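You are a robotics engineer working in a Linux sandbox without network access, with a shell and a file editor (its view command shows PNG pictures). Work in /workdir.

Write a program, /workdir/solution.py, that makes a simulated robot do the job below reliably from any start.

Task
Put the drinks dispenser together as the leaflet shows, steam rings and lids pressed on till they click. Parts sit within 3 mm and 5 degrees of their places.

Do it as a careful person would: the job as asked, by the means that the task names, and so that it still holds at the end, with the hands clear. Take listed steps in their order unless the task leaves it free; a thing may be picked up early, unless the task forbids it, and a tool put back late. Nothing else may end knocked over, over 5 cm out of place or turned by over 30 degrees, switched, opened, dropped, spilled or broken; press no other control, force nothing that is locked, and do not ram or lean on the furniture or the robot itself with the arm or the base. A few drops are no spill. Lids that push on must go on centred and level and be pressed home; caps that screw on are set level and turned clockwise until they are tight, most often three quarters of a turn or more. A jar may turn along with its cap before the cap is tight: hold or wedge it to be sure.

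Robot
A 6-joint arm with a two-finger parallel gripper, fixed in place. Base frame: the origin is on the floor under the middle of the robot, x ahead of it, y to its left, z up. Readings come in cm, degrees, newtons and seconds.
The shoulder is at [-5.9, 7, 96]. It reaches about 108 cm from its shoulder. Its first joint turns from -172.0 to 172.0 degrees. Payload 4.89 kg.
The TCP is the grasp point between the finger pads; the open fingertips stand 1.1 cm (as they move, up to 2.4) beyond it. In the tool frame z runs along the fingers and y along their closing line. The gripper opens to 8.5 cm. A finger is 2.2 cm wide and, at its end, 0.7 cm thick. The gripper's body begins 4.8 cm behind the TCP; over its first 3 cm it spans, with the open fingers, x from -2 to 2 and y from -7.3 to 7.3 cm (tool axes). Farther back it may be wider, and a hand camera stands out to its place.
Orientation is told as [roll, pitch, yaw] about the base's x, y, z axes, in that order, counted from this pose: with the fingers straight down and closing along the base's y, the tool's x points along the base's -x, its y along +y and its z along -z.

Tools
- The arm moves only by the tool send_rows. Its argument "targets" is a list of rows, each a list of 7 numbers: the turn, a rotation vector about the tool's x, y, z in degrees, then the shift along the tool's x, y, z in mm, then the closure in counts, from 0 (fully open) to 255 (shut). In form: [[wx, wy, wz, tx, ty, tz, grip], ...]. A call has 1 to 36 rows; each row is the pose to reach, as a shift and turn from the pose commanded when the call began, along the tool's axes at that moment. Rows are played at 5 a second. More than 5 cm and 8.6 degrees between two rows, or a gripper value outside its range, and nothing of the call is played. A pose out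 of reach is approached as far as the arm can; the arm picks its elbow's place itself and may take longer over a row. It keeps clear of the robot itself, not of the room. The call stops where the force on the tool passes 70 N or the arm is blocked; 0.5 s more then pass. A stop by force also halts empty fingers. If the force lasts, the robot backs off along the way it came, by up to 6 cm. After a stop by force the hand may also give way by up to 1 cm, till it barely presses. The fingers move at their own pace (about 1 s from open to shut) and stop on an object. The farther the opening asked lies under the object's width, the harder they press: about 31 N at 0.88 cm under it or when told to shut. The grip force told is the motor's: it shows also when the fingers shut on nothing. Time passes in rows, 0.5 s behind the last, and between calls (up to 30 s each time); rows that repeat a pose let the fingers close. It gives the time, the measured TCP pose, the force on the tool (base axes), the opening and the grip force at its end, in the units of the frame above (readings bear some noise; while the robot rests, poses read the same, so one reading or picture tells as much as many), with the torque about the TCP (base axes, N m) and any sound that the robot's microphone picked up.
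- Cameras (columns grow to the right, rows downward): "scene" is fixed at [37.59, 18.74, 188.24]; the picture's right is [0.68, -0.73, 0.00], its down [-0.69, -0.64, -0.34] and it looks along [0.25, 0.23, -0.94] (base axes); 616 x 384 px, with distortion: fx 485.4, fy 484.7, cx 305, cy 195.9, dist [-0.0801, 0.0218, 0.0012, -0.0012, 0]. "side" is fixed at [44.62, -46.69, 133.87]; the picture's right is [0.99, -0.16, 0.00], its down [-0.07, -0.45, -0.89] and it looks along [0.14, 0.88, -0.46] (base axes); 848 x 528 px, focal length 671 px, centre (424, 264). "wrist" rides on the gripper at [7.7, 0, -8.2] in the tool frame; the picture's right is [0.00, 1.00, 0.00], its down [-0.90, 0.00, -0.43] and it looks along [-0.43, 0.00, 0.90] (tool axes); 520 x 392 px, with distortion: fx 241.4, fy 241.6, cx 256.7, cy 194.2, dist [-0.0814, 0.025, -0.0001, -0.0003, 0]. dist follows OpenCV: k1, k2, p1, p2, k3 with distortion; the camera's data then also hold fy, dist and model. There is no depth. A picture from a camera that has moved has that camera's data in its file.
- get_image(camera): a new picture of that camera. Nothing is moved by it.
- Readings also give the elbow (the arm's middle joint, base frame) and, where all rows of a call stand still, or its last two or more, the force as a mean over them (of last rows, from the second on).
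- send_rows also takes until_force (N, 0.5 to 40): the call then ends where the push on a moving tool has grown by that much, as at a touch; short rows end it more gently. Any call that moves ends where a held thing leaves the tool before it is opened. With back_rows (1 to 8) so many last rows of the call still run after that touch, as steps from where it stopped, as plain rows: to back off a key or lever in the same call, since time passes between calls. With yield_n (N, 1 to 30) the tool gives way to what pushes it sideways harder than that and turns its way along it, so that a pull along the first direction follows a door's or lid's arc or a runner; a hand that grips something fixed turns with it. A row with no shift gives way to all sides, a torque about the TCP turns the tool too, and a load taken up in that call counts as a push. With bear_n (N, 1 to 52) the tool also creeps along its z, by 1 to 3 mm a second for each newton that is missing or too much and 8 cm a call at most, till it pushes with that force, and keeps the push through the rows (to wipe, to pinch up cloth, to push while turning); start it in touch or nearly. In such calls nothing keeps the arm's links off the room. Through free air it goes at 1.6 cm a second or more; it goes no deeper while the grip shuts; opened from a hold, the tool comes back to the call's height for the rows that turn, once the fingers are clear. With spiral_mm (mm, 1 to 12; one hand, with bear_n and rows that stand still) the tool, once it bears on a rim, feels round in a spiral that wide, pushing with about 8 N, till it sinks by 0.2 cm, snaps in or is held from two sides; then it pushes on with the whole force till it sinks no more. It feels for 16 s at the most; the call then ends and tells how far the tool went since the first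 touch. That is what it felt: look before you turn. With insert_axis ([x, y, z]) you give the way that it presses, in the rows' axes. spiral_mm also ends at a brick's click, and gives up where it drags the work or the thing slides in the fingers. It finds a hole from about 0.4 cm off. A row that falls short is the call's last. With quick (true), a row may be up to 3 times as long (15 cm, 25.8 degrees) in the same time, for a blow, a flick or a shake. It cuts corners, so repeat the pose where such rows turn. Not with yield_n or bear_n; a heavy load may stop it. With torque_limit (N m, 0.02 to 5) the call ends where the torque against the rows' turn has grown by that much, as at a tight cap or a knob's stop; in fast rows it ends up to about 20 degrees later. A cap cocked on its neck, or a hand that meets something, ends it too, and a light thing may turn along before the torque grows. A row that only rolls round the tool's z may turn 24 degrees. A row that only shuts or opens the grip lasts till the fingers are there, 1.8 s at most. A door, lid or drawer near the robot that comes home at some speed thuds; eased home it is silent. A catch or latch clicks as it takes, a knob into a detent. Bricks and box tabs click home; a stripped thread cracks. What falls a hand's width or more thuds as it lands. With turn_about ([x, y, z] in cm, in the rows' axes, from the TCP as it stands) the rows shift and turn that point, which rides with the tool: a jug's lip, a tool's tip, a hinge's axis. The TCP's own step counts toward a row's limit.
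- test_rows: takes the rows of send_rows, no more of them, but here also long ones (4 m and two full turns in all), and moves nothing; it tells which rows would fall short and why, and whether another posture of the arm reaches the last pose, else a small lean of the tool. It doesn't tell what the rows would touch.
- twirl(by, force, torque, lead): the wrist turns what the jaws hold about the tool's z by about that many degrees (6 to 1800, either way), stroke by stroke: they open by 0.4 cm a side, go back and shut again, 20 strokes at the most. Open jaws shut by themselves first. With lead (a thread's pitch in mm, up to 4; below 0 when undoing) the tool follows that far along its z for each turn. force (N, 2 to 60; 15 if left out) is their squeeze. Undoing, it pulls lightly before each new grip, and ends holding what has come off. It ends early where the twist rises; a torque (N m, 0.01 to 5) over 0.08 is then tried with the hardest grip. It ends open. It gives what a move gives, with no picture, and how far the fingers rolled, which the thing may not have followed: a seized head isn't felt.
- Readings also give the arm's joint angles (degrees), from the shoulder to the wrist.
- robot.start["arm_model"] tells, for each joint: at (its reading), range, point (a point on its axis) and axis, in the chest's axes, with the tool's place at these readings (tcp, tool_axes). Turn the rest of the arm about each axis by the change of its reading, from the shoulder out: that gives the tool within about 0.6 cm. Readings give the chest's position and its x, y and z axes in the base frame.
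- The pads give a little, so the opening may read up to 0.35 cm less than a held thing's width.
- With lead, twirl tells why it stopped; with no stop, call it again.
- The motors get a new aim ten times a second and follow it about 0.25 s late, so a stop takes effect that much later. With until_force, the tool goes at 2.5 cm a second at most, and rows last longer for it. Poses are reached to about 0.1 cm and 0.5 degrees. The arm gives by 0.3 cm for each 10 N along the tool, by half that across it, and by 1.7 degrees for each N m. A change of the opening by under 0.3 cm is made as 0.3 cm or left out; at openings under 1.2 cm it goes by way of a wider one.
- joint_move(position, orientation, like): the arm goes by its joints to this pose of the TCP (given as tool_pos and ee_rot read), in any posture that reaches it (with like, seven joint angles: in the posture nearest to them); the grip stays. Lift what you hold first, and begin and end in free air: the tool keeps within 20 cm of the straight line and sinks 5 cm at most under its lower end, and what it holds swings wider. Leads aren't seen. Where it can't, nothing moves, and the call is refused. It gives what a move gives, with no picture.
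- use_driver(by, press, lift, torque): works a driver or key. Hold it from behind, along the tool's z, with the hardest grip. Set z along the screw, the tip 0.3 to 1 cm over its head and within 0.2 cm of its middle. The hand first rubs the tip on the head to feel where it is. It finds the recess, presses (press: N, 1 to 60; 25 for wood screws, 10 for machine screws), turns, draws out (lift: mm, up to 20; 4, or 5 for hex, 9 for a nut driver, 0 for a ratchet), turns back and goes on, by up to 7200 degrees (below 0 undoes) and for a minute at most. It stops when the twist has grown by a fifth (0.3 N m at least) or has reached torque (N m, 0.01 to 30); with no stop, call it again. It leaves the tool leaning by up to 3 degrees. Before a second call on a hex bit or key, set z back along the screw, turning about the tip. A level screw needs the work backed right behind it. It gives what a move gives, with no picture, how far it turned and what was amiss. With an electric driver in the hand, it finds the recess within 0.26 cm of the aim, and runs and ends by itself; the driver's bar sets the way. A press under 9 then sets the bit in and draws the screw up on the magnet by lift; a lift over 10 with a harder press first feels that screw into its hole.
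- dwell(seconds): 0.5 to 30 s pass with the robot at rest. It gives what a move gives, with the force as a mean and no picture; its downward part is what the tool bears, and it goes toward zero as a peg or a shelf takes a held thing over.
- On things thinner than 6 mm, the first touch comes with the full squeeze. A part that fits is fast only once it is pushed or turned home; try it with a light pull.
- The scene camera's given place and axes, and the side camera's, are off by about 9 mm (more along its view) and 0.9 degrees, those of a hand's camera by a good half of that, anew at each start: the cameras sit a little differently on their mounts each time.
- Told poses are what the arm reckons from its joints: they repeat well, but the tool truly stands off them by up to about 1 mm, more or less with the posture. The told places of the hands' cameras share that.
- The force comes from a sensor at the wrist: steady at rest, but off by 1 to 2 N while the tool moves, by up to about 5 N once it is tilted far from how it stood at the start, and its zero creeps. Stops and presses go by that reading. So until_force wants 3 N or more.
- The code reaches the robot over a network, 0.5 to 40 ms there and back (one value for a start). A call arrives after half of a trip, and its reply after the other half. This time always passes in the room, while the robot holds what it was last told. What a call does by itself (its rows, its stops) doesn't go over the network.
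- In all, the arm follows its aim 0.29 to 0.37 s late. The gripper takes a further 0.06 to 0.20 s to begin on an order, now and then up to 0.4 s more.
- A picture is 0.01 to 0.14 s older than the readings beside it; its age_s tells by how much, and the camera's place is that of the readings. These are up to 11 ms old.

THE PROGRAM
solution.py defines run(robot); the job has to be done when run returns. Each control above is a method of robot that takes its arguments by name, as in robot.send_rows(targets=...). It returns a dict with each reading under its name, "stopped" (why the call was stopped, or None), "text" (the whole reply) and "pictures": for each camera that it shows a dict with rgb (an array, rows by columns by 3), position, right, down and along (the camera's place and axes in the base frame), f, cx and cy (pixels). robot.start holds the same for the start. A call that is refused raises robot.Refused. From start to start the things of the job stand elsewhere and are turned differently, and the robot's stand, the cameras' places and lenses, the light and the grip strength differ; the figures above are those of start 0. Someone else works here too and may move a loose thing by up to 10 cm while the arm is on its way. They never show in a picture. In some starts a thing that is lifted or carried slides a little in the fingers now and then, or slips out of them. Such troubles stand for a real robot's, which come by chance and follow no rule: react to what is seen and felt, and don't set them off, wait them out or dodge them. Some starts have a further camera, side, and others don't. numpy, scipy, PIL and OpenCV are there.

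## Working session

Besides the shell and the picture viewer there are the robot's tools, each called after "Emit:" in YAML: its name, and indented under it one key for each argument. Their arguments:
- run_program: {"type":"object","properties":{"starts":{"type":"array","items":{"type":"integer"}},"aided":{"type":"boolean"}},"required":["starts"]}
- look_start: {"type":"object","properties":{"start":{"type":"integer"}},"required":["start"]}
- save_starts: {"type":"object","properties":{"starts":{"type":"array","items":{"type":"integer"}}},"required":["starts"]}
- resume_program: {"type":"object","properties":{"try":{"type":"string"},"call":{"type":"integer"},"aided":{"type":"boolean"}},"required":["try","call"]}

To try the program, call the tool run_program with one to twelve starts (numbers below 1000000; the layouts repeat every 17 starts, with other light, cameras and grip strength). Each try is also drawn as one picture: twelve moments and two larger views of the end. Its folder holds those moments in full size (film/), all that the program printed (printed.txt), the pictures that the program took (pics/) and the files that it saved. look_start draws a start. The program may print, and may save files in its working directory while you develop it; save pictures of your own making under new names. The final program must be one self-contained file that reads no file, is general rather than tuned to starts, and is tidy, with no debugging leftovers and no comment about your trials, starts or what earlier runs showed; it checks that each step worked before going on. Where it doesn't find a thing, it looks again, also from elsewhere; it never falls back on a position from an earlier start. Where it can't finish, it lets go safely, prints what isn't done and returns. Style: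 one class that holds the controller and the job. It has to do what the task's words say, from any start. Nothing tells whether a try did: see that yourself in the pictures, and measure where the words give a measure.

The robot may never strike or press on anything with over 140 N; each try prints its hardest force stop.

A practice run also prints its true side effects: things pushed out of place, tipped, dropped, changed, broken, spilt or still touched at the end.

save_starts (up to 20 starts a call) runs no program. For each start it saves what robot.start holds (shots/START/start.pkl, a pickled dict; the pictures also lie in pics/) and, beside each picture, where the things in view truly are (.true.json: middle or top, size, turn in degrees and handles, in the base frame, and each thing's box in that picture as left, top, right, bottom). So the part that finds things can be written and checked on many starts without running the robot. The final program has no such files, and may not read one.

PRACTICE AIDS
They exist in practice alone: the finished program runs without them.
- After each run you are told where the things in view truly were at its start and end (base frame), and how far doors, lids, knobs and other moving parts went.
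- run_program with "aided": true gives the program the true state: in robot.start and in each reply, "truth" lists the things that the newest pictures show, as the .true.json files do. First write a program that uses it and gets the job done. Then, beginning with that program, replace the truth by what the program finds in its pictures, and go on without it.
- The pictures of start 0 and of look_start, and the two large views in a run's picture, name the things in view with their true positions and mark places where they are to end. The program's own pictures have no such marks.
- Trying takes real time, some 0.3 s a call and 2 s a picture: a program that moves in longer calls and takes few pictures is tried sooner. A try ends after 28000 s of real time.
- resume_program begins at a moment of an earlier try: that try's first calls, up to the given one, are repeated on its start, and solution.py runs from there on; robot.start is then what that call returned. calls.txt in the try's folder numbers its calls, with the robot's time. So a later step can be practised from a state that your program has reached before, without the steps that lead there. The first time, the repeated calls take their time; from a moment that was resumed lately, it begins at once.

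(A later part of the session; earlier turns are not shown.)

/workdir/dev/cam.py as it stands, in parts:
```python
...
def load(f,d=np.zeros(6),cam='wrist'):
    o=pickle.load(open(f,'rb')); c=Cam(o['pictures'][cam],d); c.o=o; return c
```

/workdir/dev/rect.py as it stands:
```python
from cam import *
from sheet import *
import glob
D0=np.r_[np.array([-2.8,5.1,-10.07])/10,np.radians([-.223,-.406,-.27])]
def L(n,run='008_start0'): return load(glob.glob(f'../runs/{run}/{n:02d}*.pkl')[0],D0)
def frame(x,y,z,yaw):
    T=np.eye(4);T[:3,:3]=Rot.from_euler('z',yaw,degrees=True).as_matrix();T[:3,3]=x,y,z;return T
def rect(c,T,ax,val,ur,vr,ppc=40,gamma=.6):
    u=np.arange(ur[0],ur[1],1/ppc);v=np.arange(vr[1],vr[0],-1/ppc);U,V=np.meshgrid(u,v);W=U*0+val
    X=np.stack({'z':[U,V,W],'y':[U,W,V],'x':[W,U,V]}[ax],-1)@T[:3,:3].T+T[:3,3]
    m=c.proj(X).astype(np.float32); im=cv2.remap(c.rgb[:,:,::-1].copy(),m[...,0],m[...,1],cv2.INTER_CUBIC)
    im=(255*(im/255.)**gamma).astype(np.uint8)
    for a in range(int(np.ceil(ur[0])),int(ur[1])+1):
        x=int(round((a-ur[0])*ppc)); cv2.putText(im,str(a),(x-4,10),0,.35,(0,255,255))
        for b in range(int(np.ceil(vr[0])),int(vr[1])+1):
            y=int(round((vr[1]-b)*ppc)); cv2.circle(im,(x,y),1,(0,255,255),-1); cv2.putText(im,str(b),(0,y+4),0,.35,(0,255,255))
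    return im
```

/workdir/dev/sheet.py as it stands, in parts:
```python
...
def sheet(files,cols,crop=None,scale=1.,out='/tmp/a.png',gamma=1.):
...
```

```bash
cd /workdir; cat dev/collect.py; cat dev/cam.py; cat dev/sheet.py; cat dev/fitdev.py; cat shots/0/pics/000_scene.true.json | head -80
```

```text
"""Assembles the drinks dispenser in the leaflet's order.

Lengths are in cm, poses are 4 x 4 matrices in the robot's base frame. Every thing has a small solid model.
The models are fitted to the edges in the wrist camera's pictures, and they also serve to choose grips and paths
that touch nothing.
"""
from itertools import product
from types import SimpleNamespace

import cv2
import numpy as np
from scipy import ndimage
from scipy.spatial.transform import Rotation

X, Y, Z = np.eye(3)


# ---------------------------------------------------------------- poses

def norm(v):
    return np.linalg.norm(v, axis=-1)


def unit(v):
    return v / np.maximum(norm(v), 1e-9)[..., None]


def frame(rotation=np.eye(3), place=(0, 0, 0)):
    rotation, place = np.asarray(rotation, float), np.asarray(place, float)
    pose = np.zeros(np.broadcast_shapes(rotation.shape[:-2], place.shape[:-1]) + (4, 4))
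    pose[..., :3, :3], pose[..., :3, 3], pose[..., 3, 3] = rotation, place, 1
    return pose


def shift(*place):
    return frame(place=place[0] if len(place) == 1 else place)


def turn(axis, degrees):
    return frame(Rotation.from_rotvec(np.multiply.outer(np.radians(degrees), axis)).as_matrix())


def twist(step):
    """The pose for a shift (first three) and a rotation vector (last three)."""
    return frame(Rotation.from_rotvec(step[3:]).as_matrix(), step[:3])


def untwist(pose):
    return np.concatenate([pose[..., :3, 3], Rotation.from_matrix(pose[..., :3, :3]).as_rotvec()], -1)


def inverse(pose):
    back = np.swapaxes(pose[..., :3, :3], -1, -2)
    return frame(back, -(back @ pose[..., :3, 3:])[..., 0])


def moved(pose, points):
    return points @ np.swapaxes(pose[..., :3, :3], -1, -2) + pose[..., None, :3, 3]


def angle_between(a, b):
    return np.degrees(np.arccos(np.clip((a * b).sum(-1), -1, 1)))


def heading(pose):
    return np.degrees(np.arctan2(pose[1, 0], pose[0, 0]))


def bearing(degrees):
    a = np.radians(degrees)
    return np.stack([np.cos(a), np.sin(a), 0 * a], -1)


def blend(start, end, shares):
    """Poses on the straight way from start to end."""
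    swing = Rotation.from_matrix(end[:3, :3] @ start[:3, :3].T).as_rotvec()
    shares = np.asarray(shares, float)[:, None]
    return frame(Rotation.from_rotvec(shares * swing).as_matrix() @ start[:3, :3],
                 start[:3, 3] + shares * (end[:3, 3] - start[:3, 3]))


def gaps(path):
    """Shift and turn (degrees) between the poses of a path."""
    steps = untwist(inverse(path[:-1]) @ path[1:])
    return norm(steps[:, :3]), np.degrees(norm(steps[:, 3:]))


def line(*poses, step=0.5):
    path = [poses[0][None]]
    for start, end in zip(poses, poses[1:]):
        far, swing = gaps(np.array([start, end]))
        count = int(max(far[0] / step, swing[0] / (4 * step))) + 1
        path.append(blend(start, end, np.arange(1, count + 1) / count))
    return np.concatenate(path)


# ---------------------------------------------------------------- the arm and the hand

UPPER_ARM, FOREARM, SIDE_STEP, WRIST_LINK, HAND_LENGTH = 42.5, 39.2, 13.4, 10.0, 24.2
FULL_STRETCH = 81.4
FULL_OPENING = 8.5
FINGERS_DOWN = np.diag([-1.0, 1.0, -1.0])
CAMERA_MOUNT = frame(np.array([[0, 1, 0], [-0.9031, 0, -0.4294], [-0.4294, 0, 0.9031]]).T, (7.7, 0, -8.2))


def posture(poses, shoulder):
    """For tool poses: base turn, reach and height of the wrist, slope of the wrist link, wrist bend, tool roll."""
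    along = poses[..., :3, 2]
    wrist = poses[..., :3, 3] - HAND_LENGTH * along - shoulder
    base = np.arctan2(wrist[..., 1], wrist[..., 0]) - np.arcsin(SIDE_STEP / np.maximum(norm(wrist[..., :2]), 14))
    out, across = bearing(np.degrees(base)), bearing(np.degrees(base) + 90)
    link = unit(np.cross(along, across))
    inner = wrist - WRIST_LINK * link
    return np.stack([base, (inner * out).sum(-1), inner[..., 2], np.arctan2(link[..., 2], (link * out).sum(-1)),
                     np.radians(angle_between(along, across)),
                     np.arctan2((poses[..., :3, 1] * link).sum(-1), -(poses[..., :3, 0] * link).sum(-1))], -1)


def arm_frames(q, shoulder):
    """For postures: the tool pose and the points elbow, forearm's end, wrist, hand's root."""
    base, reach, height, slope, bend, roll = (q[..., i, None] for i in range(6))
    out, across = bearing(np.degrees(q[..., 0])), bearing(np.degrees(q[..., 0]) + 90)
    link = np.cos(slope) * out + np.sin(slope) * Z
    along = np.cos(bend) * across + np.sin(bend) * np.cross(across, link)
    tool_x = np.sin(roll) * np.cross(link, along) - np.cos(roll) * link
    inner = shoulder + reach * out + height * Z
    root = inner + SIDE_STEP * across + WRIST_LINK * link
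    span = np.hypot(reach, height)
    lean = np.arctan2(height, reach) + np.arccos(np.clip(
        (UPPER_ARM ** 2 + span ** 2 - FOREARM ** 2) / (2 * UPPER_ARM * span), -1, 1))
    elbow = shoulder + UPPER_ARM * (np.cos(lean) * out + np.sin(lean) * Z)
    pose = frame(np.stack([tool_x, np.cross(along, tool_x), along], -1), root + HAND_LENGTH * along)
    return pose, elbow, inner, inner + SIDE_STEP * across, root


def stretch(q):
    return np.hypot(q[..., 1], q[..., 2])


def reachable(q):
    return ((stretch(q) < FULL_STRETCH) & (q[..., 1] > 22) & (abs(q[..., 0]) < np.radians(165))
            & (abs(q[..., 3]) < np.radians(80)) & (abs(q[..., 4] - np.pi / 2) < np.radians(72))
            & (abs(q[..., 5]) < np.radians(170)))


def fingertip(opening):
    """How far the fingertips stand beyond the TCP."""
    return np.sqrt(5.714 ** 2 - (opening / 2 - 0.49) ** 2) - 3.203
import pickle
class J:
    def __init__(s,robot):
        s.robot=robot; s.note(robot.start); s.grip=0
        s.shoulder=np.array(robot.start['chest position'])+robot.start['arm_model']['point'][0]
    def note(s,o):
        s.o=o; s.pose=frame(Rotation.from_euler('xyz',o['ee_rot'],degrees=True).as_matrix()@FINGERS_DOWN,o['tool_pos'])
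    def go(s,T):
        a,b=posture(s.pose,s.shoulder),posture(T,s.shoulder)
        if not reachable(b): return False
        P=arm_frames(a+np.linspace(0,1,200)[:,None]*(b-a),s.shoulder)[0]
        d,w=gaps(P); c=np.r_[0,np.cumsum(np.maximum(d/4.6,w/8))]; n=int(c[-1]*1.3)+2
        v=np.minimum(1,np.minimum(np.arange(n)+.7,n-np.arange(n)-.5)/2.); 
        idx=np.minimum(np.searchsorted(c,np.cumsum(v)/v.sum()*c[-1]),199); P=np.concatenate([P[idx],T[None]])
        for i in range(0,len(P),36):
            r=untwist(inverse(s.pose)@P[i:i+36]); s.note(s.robot.send_rows(targets=np.c_[np.degrees(r[:,3:]),r[:,:3]*10,np.zeros(len(r))].tolist()))
        e=untwist(inverse(s.pose)@T)
        if s.o['stopped']: print('off',e.round(2),s.o['stopped'])
        return True
def view(at,d,az,el,off=12):
    h=bearing(az); eye=at+d*(h*np.cos(np.radians(el))+Z*np.sin(np.radians(el)))
    z=-(h*np.cos(np.radians(el-off))+Z*np.sin(np.radians(el-off))); x=np.cross(Z,-h)
    T=frame(np.array([x,np.cross(z,x),z]).T,eye)@inverse(CAMERA_MOUNT); return twist(untwist(T))
def run(robot):
    j=J(robot); s=robot.start['pictures']['scene']; a=s['position']+s['along']*(76-s['position'][2])/s['along'][2]-j.shoulder
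    az=np.degrees(np.arctan2(a[1],a[0])); out=dict(survey=[],calib=[],scene=s)
    offs=np.linspace(-40,40,6)
    for r,O in [(62,offs),(82,offs[::-1])]:
        for o in O:
            if j.go(frame(turn(Z,az+o)[:3,:3]@FINGERS_DOWN,j.shoulder+r*bearing(az+o)+[0,0,9.5])): out['survey'].append(robot.get_image(camera='wrist')['pictures']['wrist'])
    b=np.array([t for t in robot.start['truth'] if 'body' in t['name']][0]['centre']); b[2]=87
    ab=np.degrees(np.arctan2(b[1],b[0]-6))
    for da,el in [(-120,80),(-80,62),(-35,58),(0,85),(35,58),(80,62),(120,80)]:
        for e in (el,el-8,el-16):
            T=view(b,26,ab+180+da,e); T[2,3]=max(T[2,3],104)
            if j.go(T): out['calib'].append(robot.get_image(camera='wrist')['pictures']['wrist']); break
    print(len(out['survey']),len(out['calib'])); pickle.dump(out,open('data.pkl','wb'))
import numpy as np,cv2,pickle
from scipy.spatial.transform import Rotation as Rot
class Cam:
    def __init__(s,pic,d=np.zeros(6)):
        s.pic=pic; s.rgb=np.asarray(pic['rgb'])
        s.R0=Rot.from_matrix(np.array([pic['right'],pic['down'],pic['along']],float).T).as_matrix(); s.p0=np.array(pic['position'],float)
        s.K=np.array([[pic['f'],0,pic['cx']],[0,pic.get('fy',pic['f']),pic['cy']],[0,0,1.]]); s.dist=np.array(pic.get('dist',np.zeros(5)),float)
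        s.fix(d)
    def fix(s,d):
        s.R=s.R0@Rot.from_rotvec(d[3:6]).as_matrix(); s.p=s.p0+s.R0@d[:3]
    def norm(s,uv): return cv2.undistortPointsIter(np.asarray(uv,float).reshape(-1,1,2),s.K,s.dist,None,None,(3,20,1e-9)).reshape(-1,2)
    def rays(s,uv):
        n=s.norm(uv); d=np.c_[n,np.ones(len(n))]@s.R.T; return d/np.linalg.norm(d,axis=1)[:,None]
    def proj(s,X):
        c=(np.asarray(X,float)-s.p)@s.R; x=c[...,0]/c[...,2]; y=c[...,1]/c[...,2]; r=x*x+y*y; k1,k2,p1,p2,k3=s.dist
        g=1+r*(k1+r*k2)
        return np.stack([s.K[0,0]*(x*g+2*p1*x*y+p2*(r+2*x*x))+s.K[0,2],s.K[1,1]*(y*g+p1*(r+2*y*y)+2*p2*x*y)+s.K[1,2]],-1)
    def onz(s,uv,z):
        d=s.rays(uv); return s.p+d*((z-s.p[2])/d[:,2])[:,None]
def load(f,d=np.zeros(6),cam='wrist'):
    o=pickle.load(open(f,'rb')); c=Cam(o['pictures'][cam],d); c.o=o; return c
import sys,cv2,numpy as np,os
def sheet(files,cols,crop=None,scale=1.,out='/tmp/a.png',gamma=1.):
    s=[]
    for f in files:
        i=cv2.imread(f) if isinstance(f,str) else f
        if crop: i=i[crop[1]:crop[3],crop[0]:crop[2]]
        i=cv2.resize(i,None,fx=scale,fy=scale,interpolation=cv2.INTER_CUBIC if scale>1 else cv2.INTER_AREA)
        if gamma!=1: i=(255*(i/255.)**gamma).astype(np.uint8)
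        if isinstance(f,str): cv2.putText(i,os.path.basename(f)[:-4],(3,14),0,.5,(0,255,255),1)
        s.append(i)
    H=max(i.shape[0] for i in s);W=max(i.shape[1] for i in s)
    s=[cv2.copyMakeBorder(i,0,H-i.shape[0],0,W-i.shape[1],cv2.BORDER_CONSTANT) for i in s]
    while len(s)%cols: s.append(s[0]*0)
    cv2.imwrite(out,np.vstack([np.hstack(s[i:i+cols]) for i in range(0,len(s),cols)]))
from rect import *
from scipy.optimize import least_squares
def boxedges(b):
    lo,hi=np.array(b[0::2]),np.array(b[1::2]);E=[]
    for a in range(3):
        for i in (0,1):
            for j in (0,1):
                p=lo.copy();p[(a+1)%3]=(lo,hi)[i][(a+1)%3];p[(a+2)%3]=(lo,hi)[j][(a+2)%3];q=p.copy();q[a]=hi[a];E.append((p,q))
    return E
def rectedges(x0,x1,y0,y1,z): 
    P=np.array([[x0,y0,z],[x1,y0,z],[x1,y1,z],[x0,y1,z]],float);return [(P[i],P[(i+1)%4]) for i in range(4)]
def samples(m,eye,n=10):
    P=[];Tn=[];t=(np.arange(n)+.5)/n*.9+.05
    for p,q in m.get('segs',[])+[e for b in m.get('boxes',[]) for e in boxedges(b)]:
        p=np.array(p,float);q=np.array(q,float);P.append(p+t[:,None]*(q-p));Tn.append(np.tile((q-p)/np.linalg.norm(q-p),(n,1)))
    a=np.arange(32)/32*2*np.pi
    circ=list(m.get('circles',[]))
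    for pr in m.get('lathes',[]):
        circ+=[(0,0,z,r) for r,z in pr if r>0]
        for (r0,z0),(r1,z1) in zip(pr,pr[1:]):
            if z1>z0+1e-3 and r0>0:
                k=(r1-r0)/(z1-z0);c=np.clip((r0+k*(eye[2]-z0))/np.hypot(*eye[:2]),-1,1)
                for s in (-1,1):
                    ph=np.arctan2(eye[1],eye[0])+s*np.arccos(c);e=np.array([np.cos(ph),np.sin(ph),0])
                    p=e*r0+[0,0,z0];q=e*r1+[0,0,z1];P.append(p+t[:,None]*(q-p));Tn.append(np.tile((q-p)/np.linalg.norm(q-p)*(abs(c)<1),(n,1)))
    for x,y,z,r in circ:
        P.append(np.c_[x+r*np.cos(a),y+r*np.sin(a),z+0*a]);Tn.append(np.c_[-np.sin(a),np.cos(a),0*a])
    return np.vstack(P),np.vstack(Tn)
def hidden(m,P,eye):
    from matplotlib_free import inpoly
    d=eye-P;d/=np.linalg.norm(d,axis=1)[:,None];h=np.zeros(len(P),bool)
    for b in m.get('boxes',[])+m.get('solid',[]):
        lo,hi=np.array(b[0::2])+.02,np.array(b[1::2])-.02
        t0=(lo-P)/d;t1=(hi-P)/d;a=np.minimum(t0,t1).max(1);c=np.maximum(t0,t1).min(1);h|=(c>np.maximum(a,0))
    for pr in m.get('lathes',[]):
        Q=P[:,None]+d[:,None]*np.arange(.08,7,.06)[:,None];h|=inpoly(pr,np.hypot(Q[...,0],Q[...,1]),Q[...,2]).any(1)
    return h
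def grad(c):
    if not hasattr(c,'g'): c.g=cv2.GaussianBlur(np.sqrt(c.rgb.astype(np.float32)+4)*16,(0,0),.5)
    return c.g
def search(c,u,n,Lr):
    s=np.arange(-Lr-1,Lr+1.01,.25);tn=n[:,::-1]*[1,-1];pr=0
    for k in (-1.5,-.5,.5,1.5):
        q=(u[:,None]+n[:,None]*s[:,None]+k*tn[:,None]).astype(np.float32);pr=pr+cv2.remap(grad(c),q[...,0],q[...,1],cv2.INTER_CUBIC)/4
    g=np.linalg.norm(pr[:,4:]-pr[:,:-4],axis=2);s=s[2:-2]
    pk=(g[:,1:-1]>=g[:,:-2])&(g[:,1:-1]>g[:,2:]);sc=g[:,1:-1]*pk*np.exp(-.5*(s[1:-1]/Lr*1.3)**2);i=sc.argmax(1)+1;r=np.arange(len(u))
    a,b,e=g[r,i-1],g[r,i],g[r,i+1];o=s[i]+.25*.5*(a-e)/np.minimum(a-2*b+e,-1e-6)
    return o,b*(sc.max(1)>0)
def pose(T,x): 
    D=np.eye(4);D[:3,:3]=Rot.from_rotvec(x[3:]).as_matrix();D[:3,3]=x[:3];return T@D
def fit(objs,dims,free,he=None,ranges=(5,4,3,2,1.5,1.5),fithe=False):
    """objs: list of dict(model,T,views,dof)"""
    he=D0.copy() if he is None else he.copy();dims=dict(dims)
    for Lr in ranges:
        obs=[]
        for o in objs:
            m=o['model'](dims)
            for c in o['views']:
                c.fix(he);T=o['T'];eye=(c.p-T[:3,3])@T[:3,:3];P,Tn=samples(m,eye);X=P@T[:3,:3].T+T[:3,3]
                u=c.proj(X);t=c.proj(X+.05*Tn@T[:3,:3].T)-u;ln=np.linalg.norm(t,axis=1);zc=(X-c.p)@c.R[:,2]
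                ok=(ln>.1)&(zc>.55*np.linalg.norm(X-c.p,axis=1))&(u[:,0]>8)&(u[:,0]<512)&(u[:,1]>8)&(u[:,1]<325)&((u[:,1]<215)|((u[:,0]>195)&(u[:,0]<330)))&~hidden(m,P,eye)
                if ok.sum()<3: continue
                n=(t[ok]/ln[ok,None])[:,::-1]*[1,-1];off,g=search(c,u[ok],n,Lr);k=g>6
                obs.append((o,c,np.nonzero(ok)[0][k],(u[ok]+n*off[:,None])[k],n[k],np.minimum(g[k]/25,1),eye))
        def unpack(x):
            d=dict(dims);d.update({f:dims[f]+x[i] for i,f in enumerate(free)});i=len(free);Ts=[]
            for o in objs:
                y=np.zeros(6);y[o['dof']]=x[i:i+len(o['dof'])];i+=len(o['dof']);Ts.append(pose(o['T'],y))
            return d,Ts,(he+x[i:] if fithe else he)
        def res(x):
            d,Ts,h=unpack(x);r=[];M={id(o):(o['model'](d),T) for o,T in zip(objs,Ts)};cache={}
            for o,c,i,u,n,w,eye in obs:
                m,T=M[id(o)];c.fix(h)
                if 'lathes' in m or id(o) not in cache: cache[id(o)]=samples(m,eye)[0]
                P=cache[id(o)][i];r.append(w*((c.proj(P@T[:3,:3].T+T[:3,3])-u)*n).sum(1))
            return np.concatenate(r+[x*.3])
        N=len(free)+sum(len(o['dof']) for o in objs)+6*fithe
        r0=res(np.zeros(N));J=np.array([(res(np.eye(N)[i]*1e-4)-r0)/1e-4 for i in range(N)]).T;x=np.zeros(N)
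        for it in range(8):
            w=1/(1+((r0+J@x)/(Lr/4))**2);x=-np.linalg.solve(J.T@(J*w[:,None]),J.T@(w*r0))
        dims,Ts,he=unpack(x)
        for o,T in zip(objs,Ts): o['T']=T
    print('n',len(r0),'med',np.median(abs(r0+J@x)).round(3),{f:round(float(dims[f]),2) for f in free})
    return dims,he
def show(o,dims,c,he,size=400,gamma=.65):
    c.fix(he);m=o['model'](dims);T=o['T'];eye=(c.p-T[:3,3])@T[:3,:3];P,_=samples(m,eye);u=c.proj(P[~hidden(m,P,eye)]@T[:3,:3].T+T[:3,3])
    lo=np.maximum(u.min(0),0);hi=np.minimum(u.max(0),[520,392]);ce=(lo+hi)/2;s=size/((hi-lo).max()+10)
    A=np.array([[s,0,size/2-s*ce[0]],[0,s,size/2-s*ce[1]]]);im=cv2.warpAffine(c.rgb[:,:,::-1].copy(),A,(size,size),flags=cv2.INTER_CUBIC);im=(255*(im/255.)**gamma).astype(np.uint8)
    for p in u@A[:,:2].T+A[:,2]: cv2.circle(im,tuple((p*16).astype(int)),16,(255,0,255),-1,cv2.LINE_AA,4)
    return im
def pp(T): return T[:3,3].round(2),Rot.from_matrix(T[:3,:3]).as_euler('xyz',degrees=True).round(1)
{"time_s": 0.0, "things": [{"name": "drinks dispenser body", "centre": [66.8, 50.3, 81.9], "size": [24.0, 16.6, 15.8], "yaw": -38.0, "tilt": 0, "foot_top_z": [74.0, 89.8], "box": [232, 125, 349, 229]}, {"name": "drip pan", "centre": [92.5, 33.8, 75.7], "size": [20.0, 10.0, 1.4], "yaw": -45.0, "tilt": 0, "foot_top_z": [75.0, 76.4], "box": [367, 135, 447, 175]}, {"name": "drip grid", "centre": [84.3, 27.0, 75.5], "size": [20.0, 5.6, 1.1], "yaw": -45.0, "tilt": 0, "foot_top_z": [75.0, 76.1], "box": [368, 182, 451, 209]}, {"name": "red nozzle", "centre": [81.2, 39.5, 76.6], "size": [2.8, 2.8, 3.2], "yaw": -45.0, "tilt": 0, "foot_top_z": [75.0, 78.2], "box": [357, 164, 369, 176]}, {"name": "mixing funnel", "centre": [73.1, 28.6, 76.7], "size": [5.2, 5.2, 3.4], "yaw": -45.0, "tilt": 0, "foot_top_z": [75.0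, 78.4], "box": [366, 210, 389, 233]}, {"name": "orange canister", "centre": [55.2, 68.6, 78.3], "size": [5.4, 12.8, 6.6], "yaw": -45.0, "tilt": 0, "foot_top_z": [75.0, 81.6], "box": [190, 140, 217, 198]}, {"name": "powder stirrer", "centre": [31.9, 80.8, 76.8], "size": [3.8, 3.8, 5.7], "yaw": -39.0, "tilt": 0, "foot_top_z": [74.0, 79.7], "box": [96, 202, 115, 219]}, {"name": "red nozzle", "centre": [84.9, 35.8, 76.6], "size": [2.8, 2.8, 3.2], "yaw": -45.0, "tilt": 0, "foot_top_z": [75.0, 78.2], "box": [378, 163, 390, 175]}, {"name": "mixing funnel", "centre": [79.5, 22.2, 76.7], "size": [5.2, 5.2, 3.4], "yaw": -45.0, "tilt": 0, "foot_top_z": [75.0, 78.4], "box": [404, 208, 427, 230]}, {"name": "cocoa canister", "centre": [48.8, 75.0, 78.3], "size": [5.4, 12.8, 6.6], "yaw": -45.0, "tilt": 0, "foot_top_z": [75.0, 81.6], "box": [153, 143, 182, 199]}, {"name": "powder stirrer", "centre": [40.9, 67.0, 77.8], "size": [3.8, 3.8, 5.7], "yaw": -45.0, "tilt": 0, "foot_top_z": [75.0, 80.7], "box": [159, 210, 177, 228]}, {"name": "red nozzle", "centre": [86.9, 7.4, 75.6], "size": [2.8, 2.8, 3.2], "yaw": 99.0, "tilt": 0, "foot_top_z": [74.0, 77.2], "box": [474, 232, 488, 244]}, {"name": "mixing funnel", "centre": [90.6, 11.6, 76.3], "size": [5.2, 5.2, 3.4], "yaw": -129.0, "tilt": 24, "foot_top_z": [73.5, 79.0], "box": [464, 204, 489, 226]}, {"name": "tea canister", "centre": [42.4, 81.3, 78.3], "size": [5.4, 12.8, 6.6], "yaw": -45.0, "tilt": 0, "foot_top_z": [75.0, 81.6], "box": [116, 145, 148, 202]}, {"name": "powder stirrer", "centre": [48.9, 48.3, 76.0], "size": [3.8, 3.8, 5.7], "yaw": -132.0, "tilt": 86, "foot_top_z": [73.1, 78.9], "box": [234, 237, 259, 253]}, {"name": "steam ring", "centre": [68.3, 23.8, 75.7], "size": [5.2, 5.2, 1.4], "yaw": -45.0, "tilt": 0, "foot_top_z": [75.0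, 76.4], "box": [369, 240, 391, 263]}]}
```

View /workdir/start0/pics/000_scene.png

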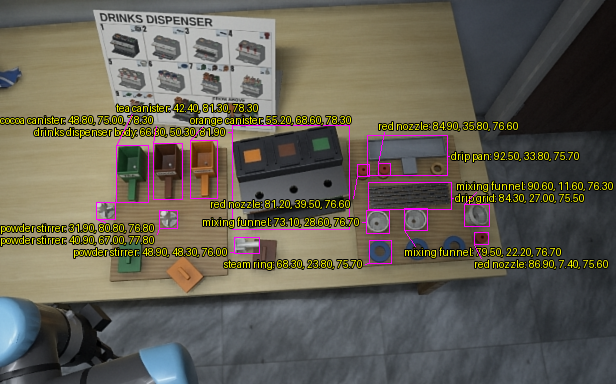

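View /workdir/start0/pics/000_side.png

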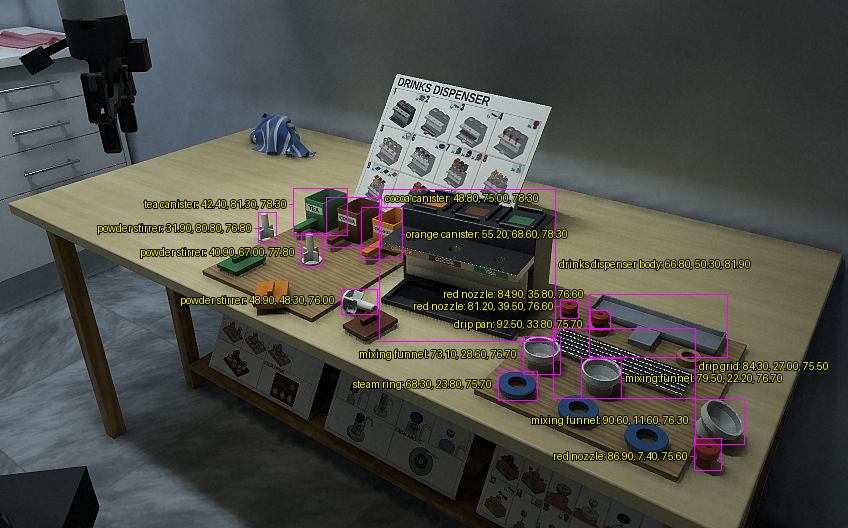

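```bash
cd /workdir/dev; cat > v1.py <<'E'
import sys,pickle,glob,numpy as np
from sheet import sheet
def data(n): return pickle.load(open(glob.glob(f'/workdir/runs/01[01]_start{n}/data.pkl')[0],'rb'))
if __name__=='__main__':
    d=data(int(sys.argv[1])); sheet([np.asarray(p['rgb'])[:,:,::-1].copy() for p in d[sys.argv[2]]],4,scale=.9,out=sys.argv[3] if len(sys.argv)>3 else '/tmp/a.png')
E
python v1.py 0 survey /tmp/a.png; python v1.py 4 survey /tmp/b.png
```

```text
(no output)
```

View /tmp/a.png

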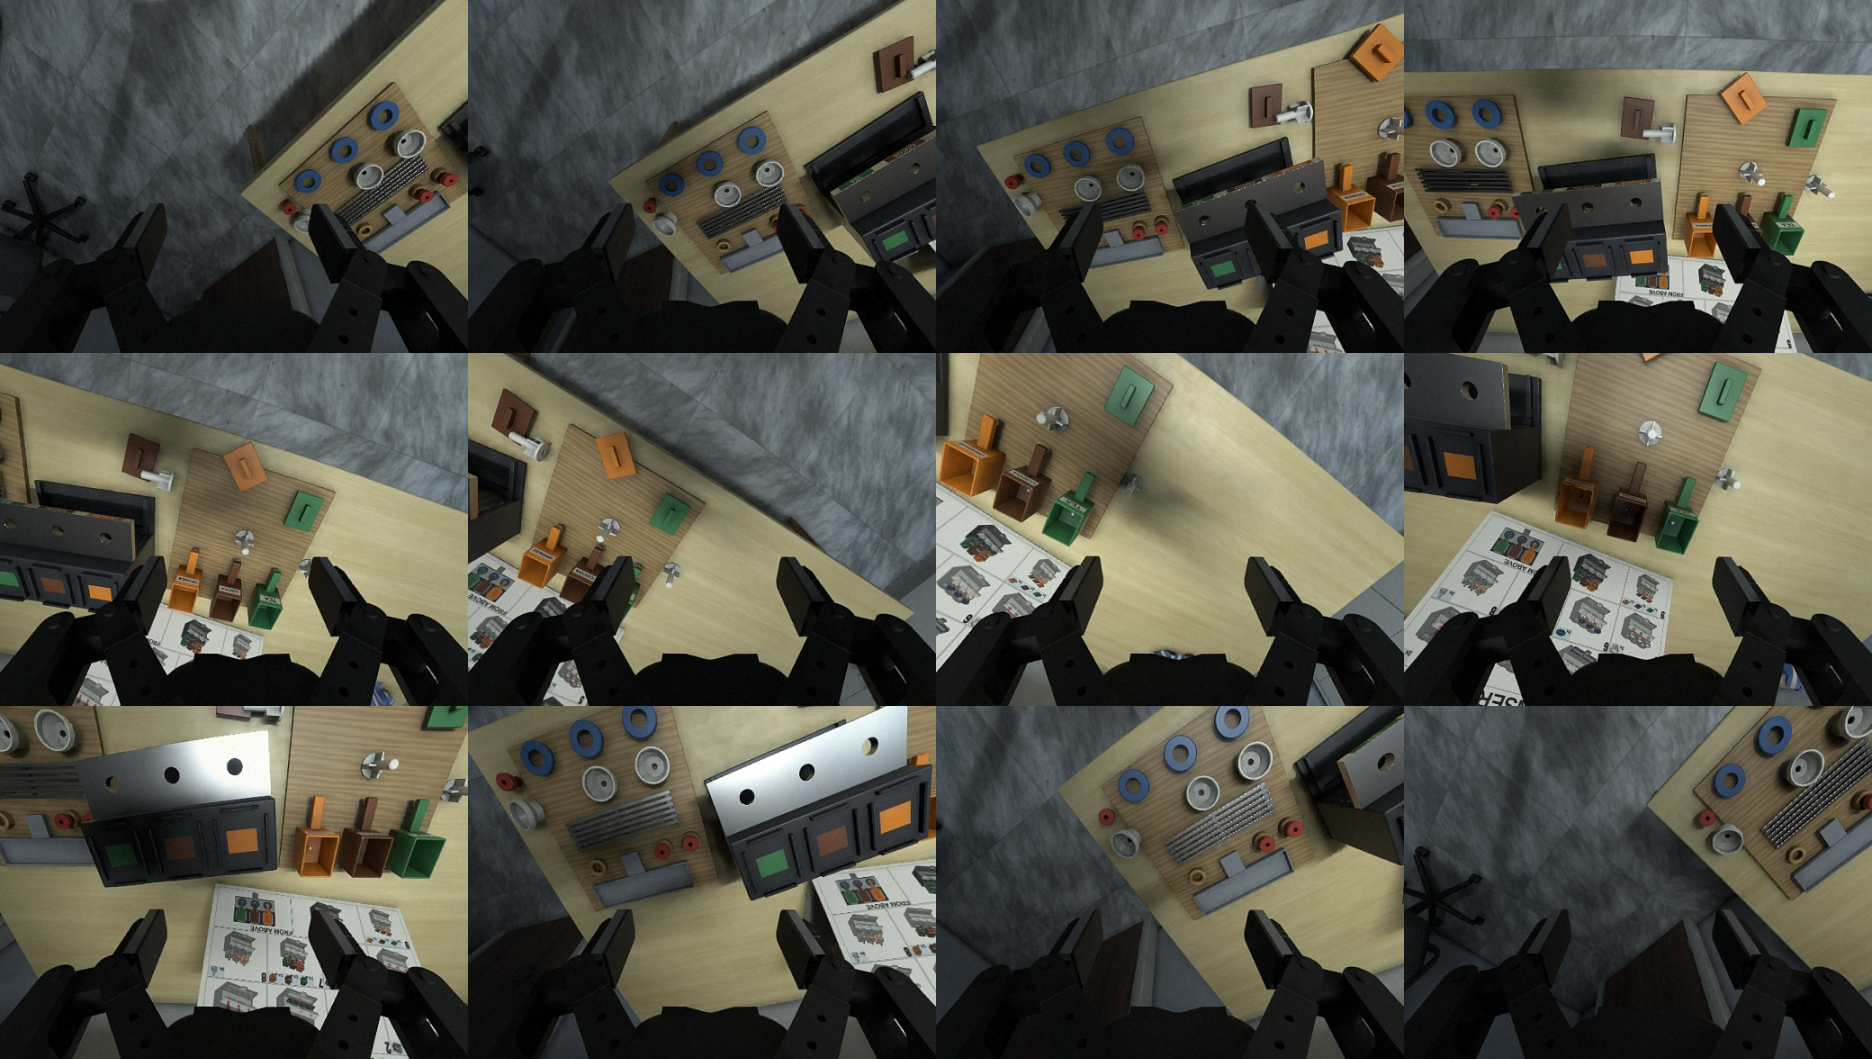

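View /tmp/b.png

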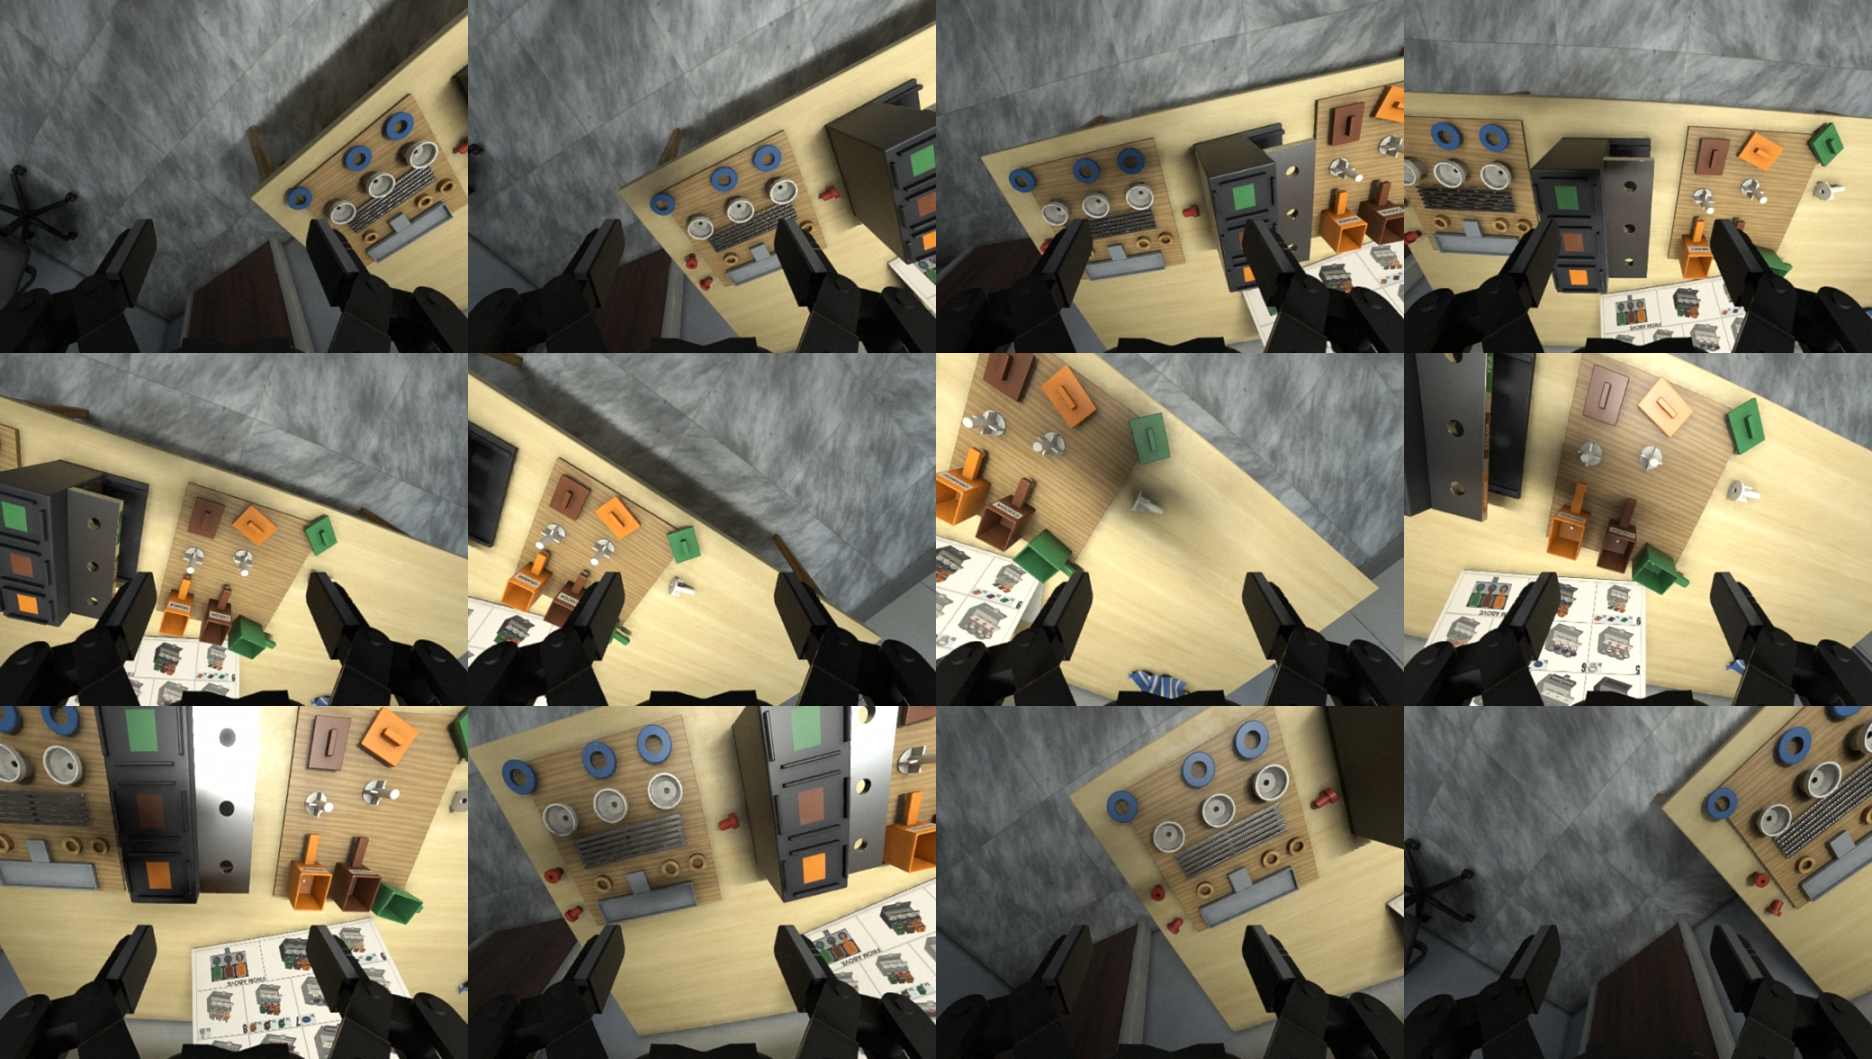

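```bash
cd /workdir/dev; cat f1.py | head -40; python v1.py 15 calib /tmp/b.png;  python v1.py 3 calib /tmp/a.png; python - <<'E'
from v1 import *
d=data(0); p=d['calib'][0]; print({k:v for k,v in p.items() if k!='rgb'})
E
```

```text
from fitdev import *
def body(d):
    g=type('G',(),d);B=[(-g.w,g.w,g.yw,g.yb,0,g.top),(-g.w,g.w,g.yf,g.yw,0,g.base),(-g.sw,g.sw,g.ys,g.yw,g.s0,g.s1)]
    B+=[(g.ri,g.ro,g.ry,g.yw,g.base,g.rz),(-g.ro,-g.ri,g.ry,g.yw,g.base,g.rz),(-g.ri,g.ri,g.stop,g.yw,g.base,g.sz)]
    S=[];C=[]
    for k in (-1,0,1):
        x=k*g.pitch;S+=rectedges(x-g.pw,x+g.pw,g.cy-g.ph,g.cy+g.ph,g.top+.02);C.append((x,g.hy,g.s1+.01,g.hr))
        for s in (-1,1):
            B.append((*sorted([x+s*g.gi,x+s*g.go]),g.cy-g.gl,g.cy+g.gl,g.top,g.gz));B.append((x-g.el,x+g.el,*sorted([g.cy+s*g.ei,g.cy+s*g.eo]),g.top,g.gz))
        S+=[((x+s*g.lw,g.ys-.02,g.s0+.1),(x+s*g.lw,g.ys-.02,g.s1-.1)) for s in (-1,1)]
    return dict(boxes=B,segs=S,circles=C)
dims=dict(w=11.7,yw=-.5,yb=8.1,top=15,yf=-8.1,base=1,sw=11.7,ys=-8.1,s0=10.6,s1=11.6,ri=10.2,ro=11,ry=-7.7,rz=1.8,stop=-1.6,sz=2,pitch=7.7,pw=1.8,ph=1.4,cy=3.9,hy=-4.5,hr=.93,gi=2.8,go=3.2,gl=3,gz=15.8,el=2.2,ei=3.8,eo=4.2,lw=2.7)
if __name__=='__main__':
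    o=dict(model=body,T=frame(66.8,50.3,74,-38),views=[L(i) for i in range(9)],dof=[0,1,5])
    o2=dict(model=body,T=frame(70.3,55.3,74,-38),views=[L(i) for i in range(9,19)],dof=[0,1,5])
    dims,he=fit([o,o2],dims,[],fithe=True,ranges=(6,4))
    dims,he=fit([o,o2],dims,[k for k in dims if k!='yb'],he,fithe=True,ranges=(4,3,2,2,1.5,1.5))
    print(he[:3]*10,np.degrees(he[3:]),pp(o['T']),pp(o2['T']))
    pickle.dump((dims,he),open('body.pkl','wb'))
    sheet([show(o,dims,o['views'][i],he,750) for i in (2,6)]+[show(o2,dims,o2['views'][i],he,750) for i in (3,6)],2)
{'position': array([ 65.91,  54.83, 112.52]), 'right': array([0.9851, 0.1719, 0.005 ]), 'down': array([ 0.1576, -0.9141,  0.3738]), 'along': array([ 0.069 , -0.3674, -0.9275]), 'f': 241.4, 'cx': 256.7, 'cy': 194.2, 'fy': 241.6, 'dist': array([-0.0814,  0.025 , -0.0001, -0.0003,  0.    ]), 'model': 'radial', 'age_s': 0.108}
```

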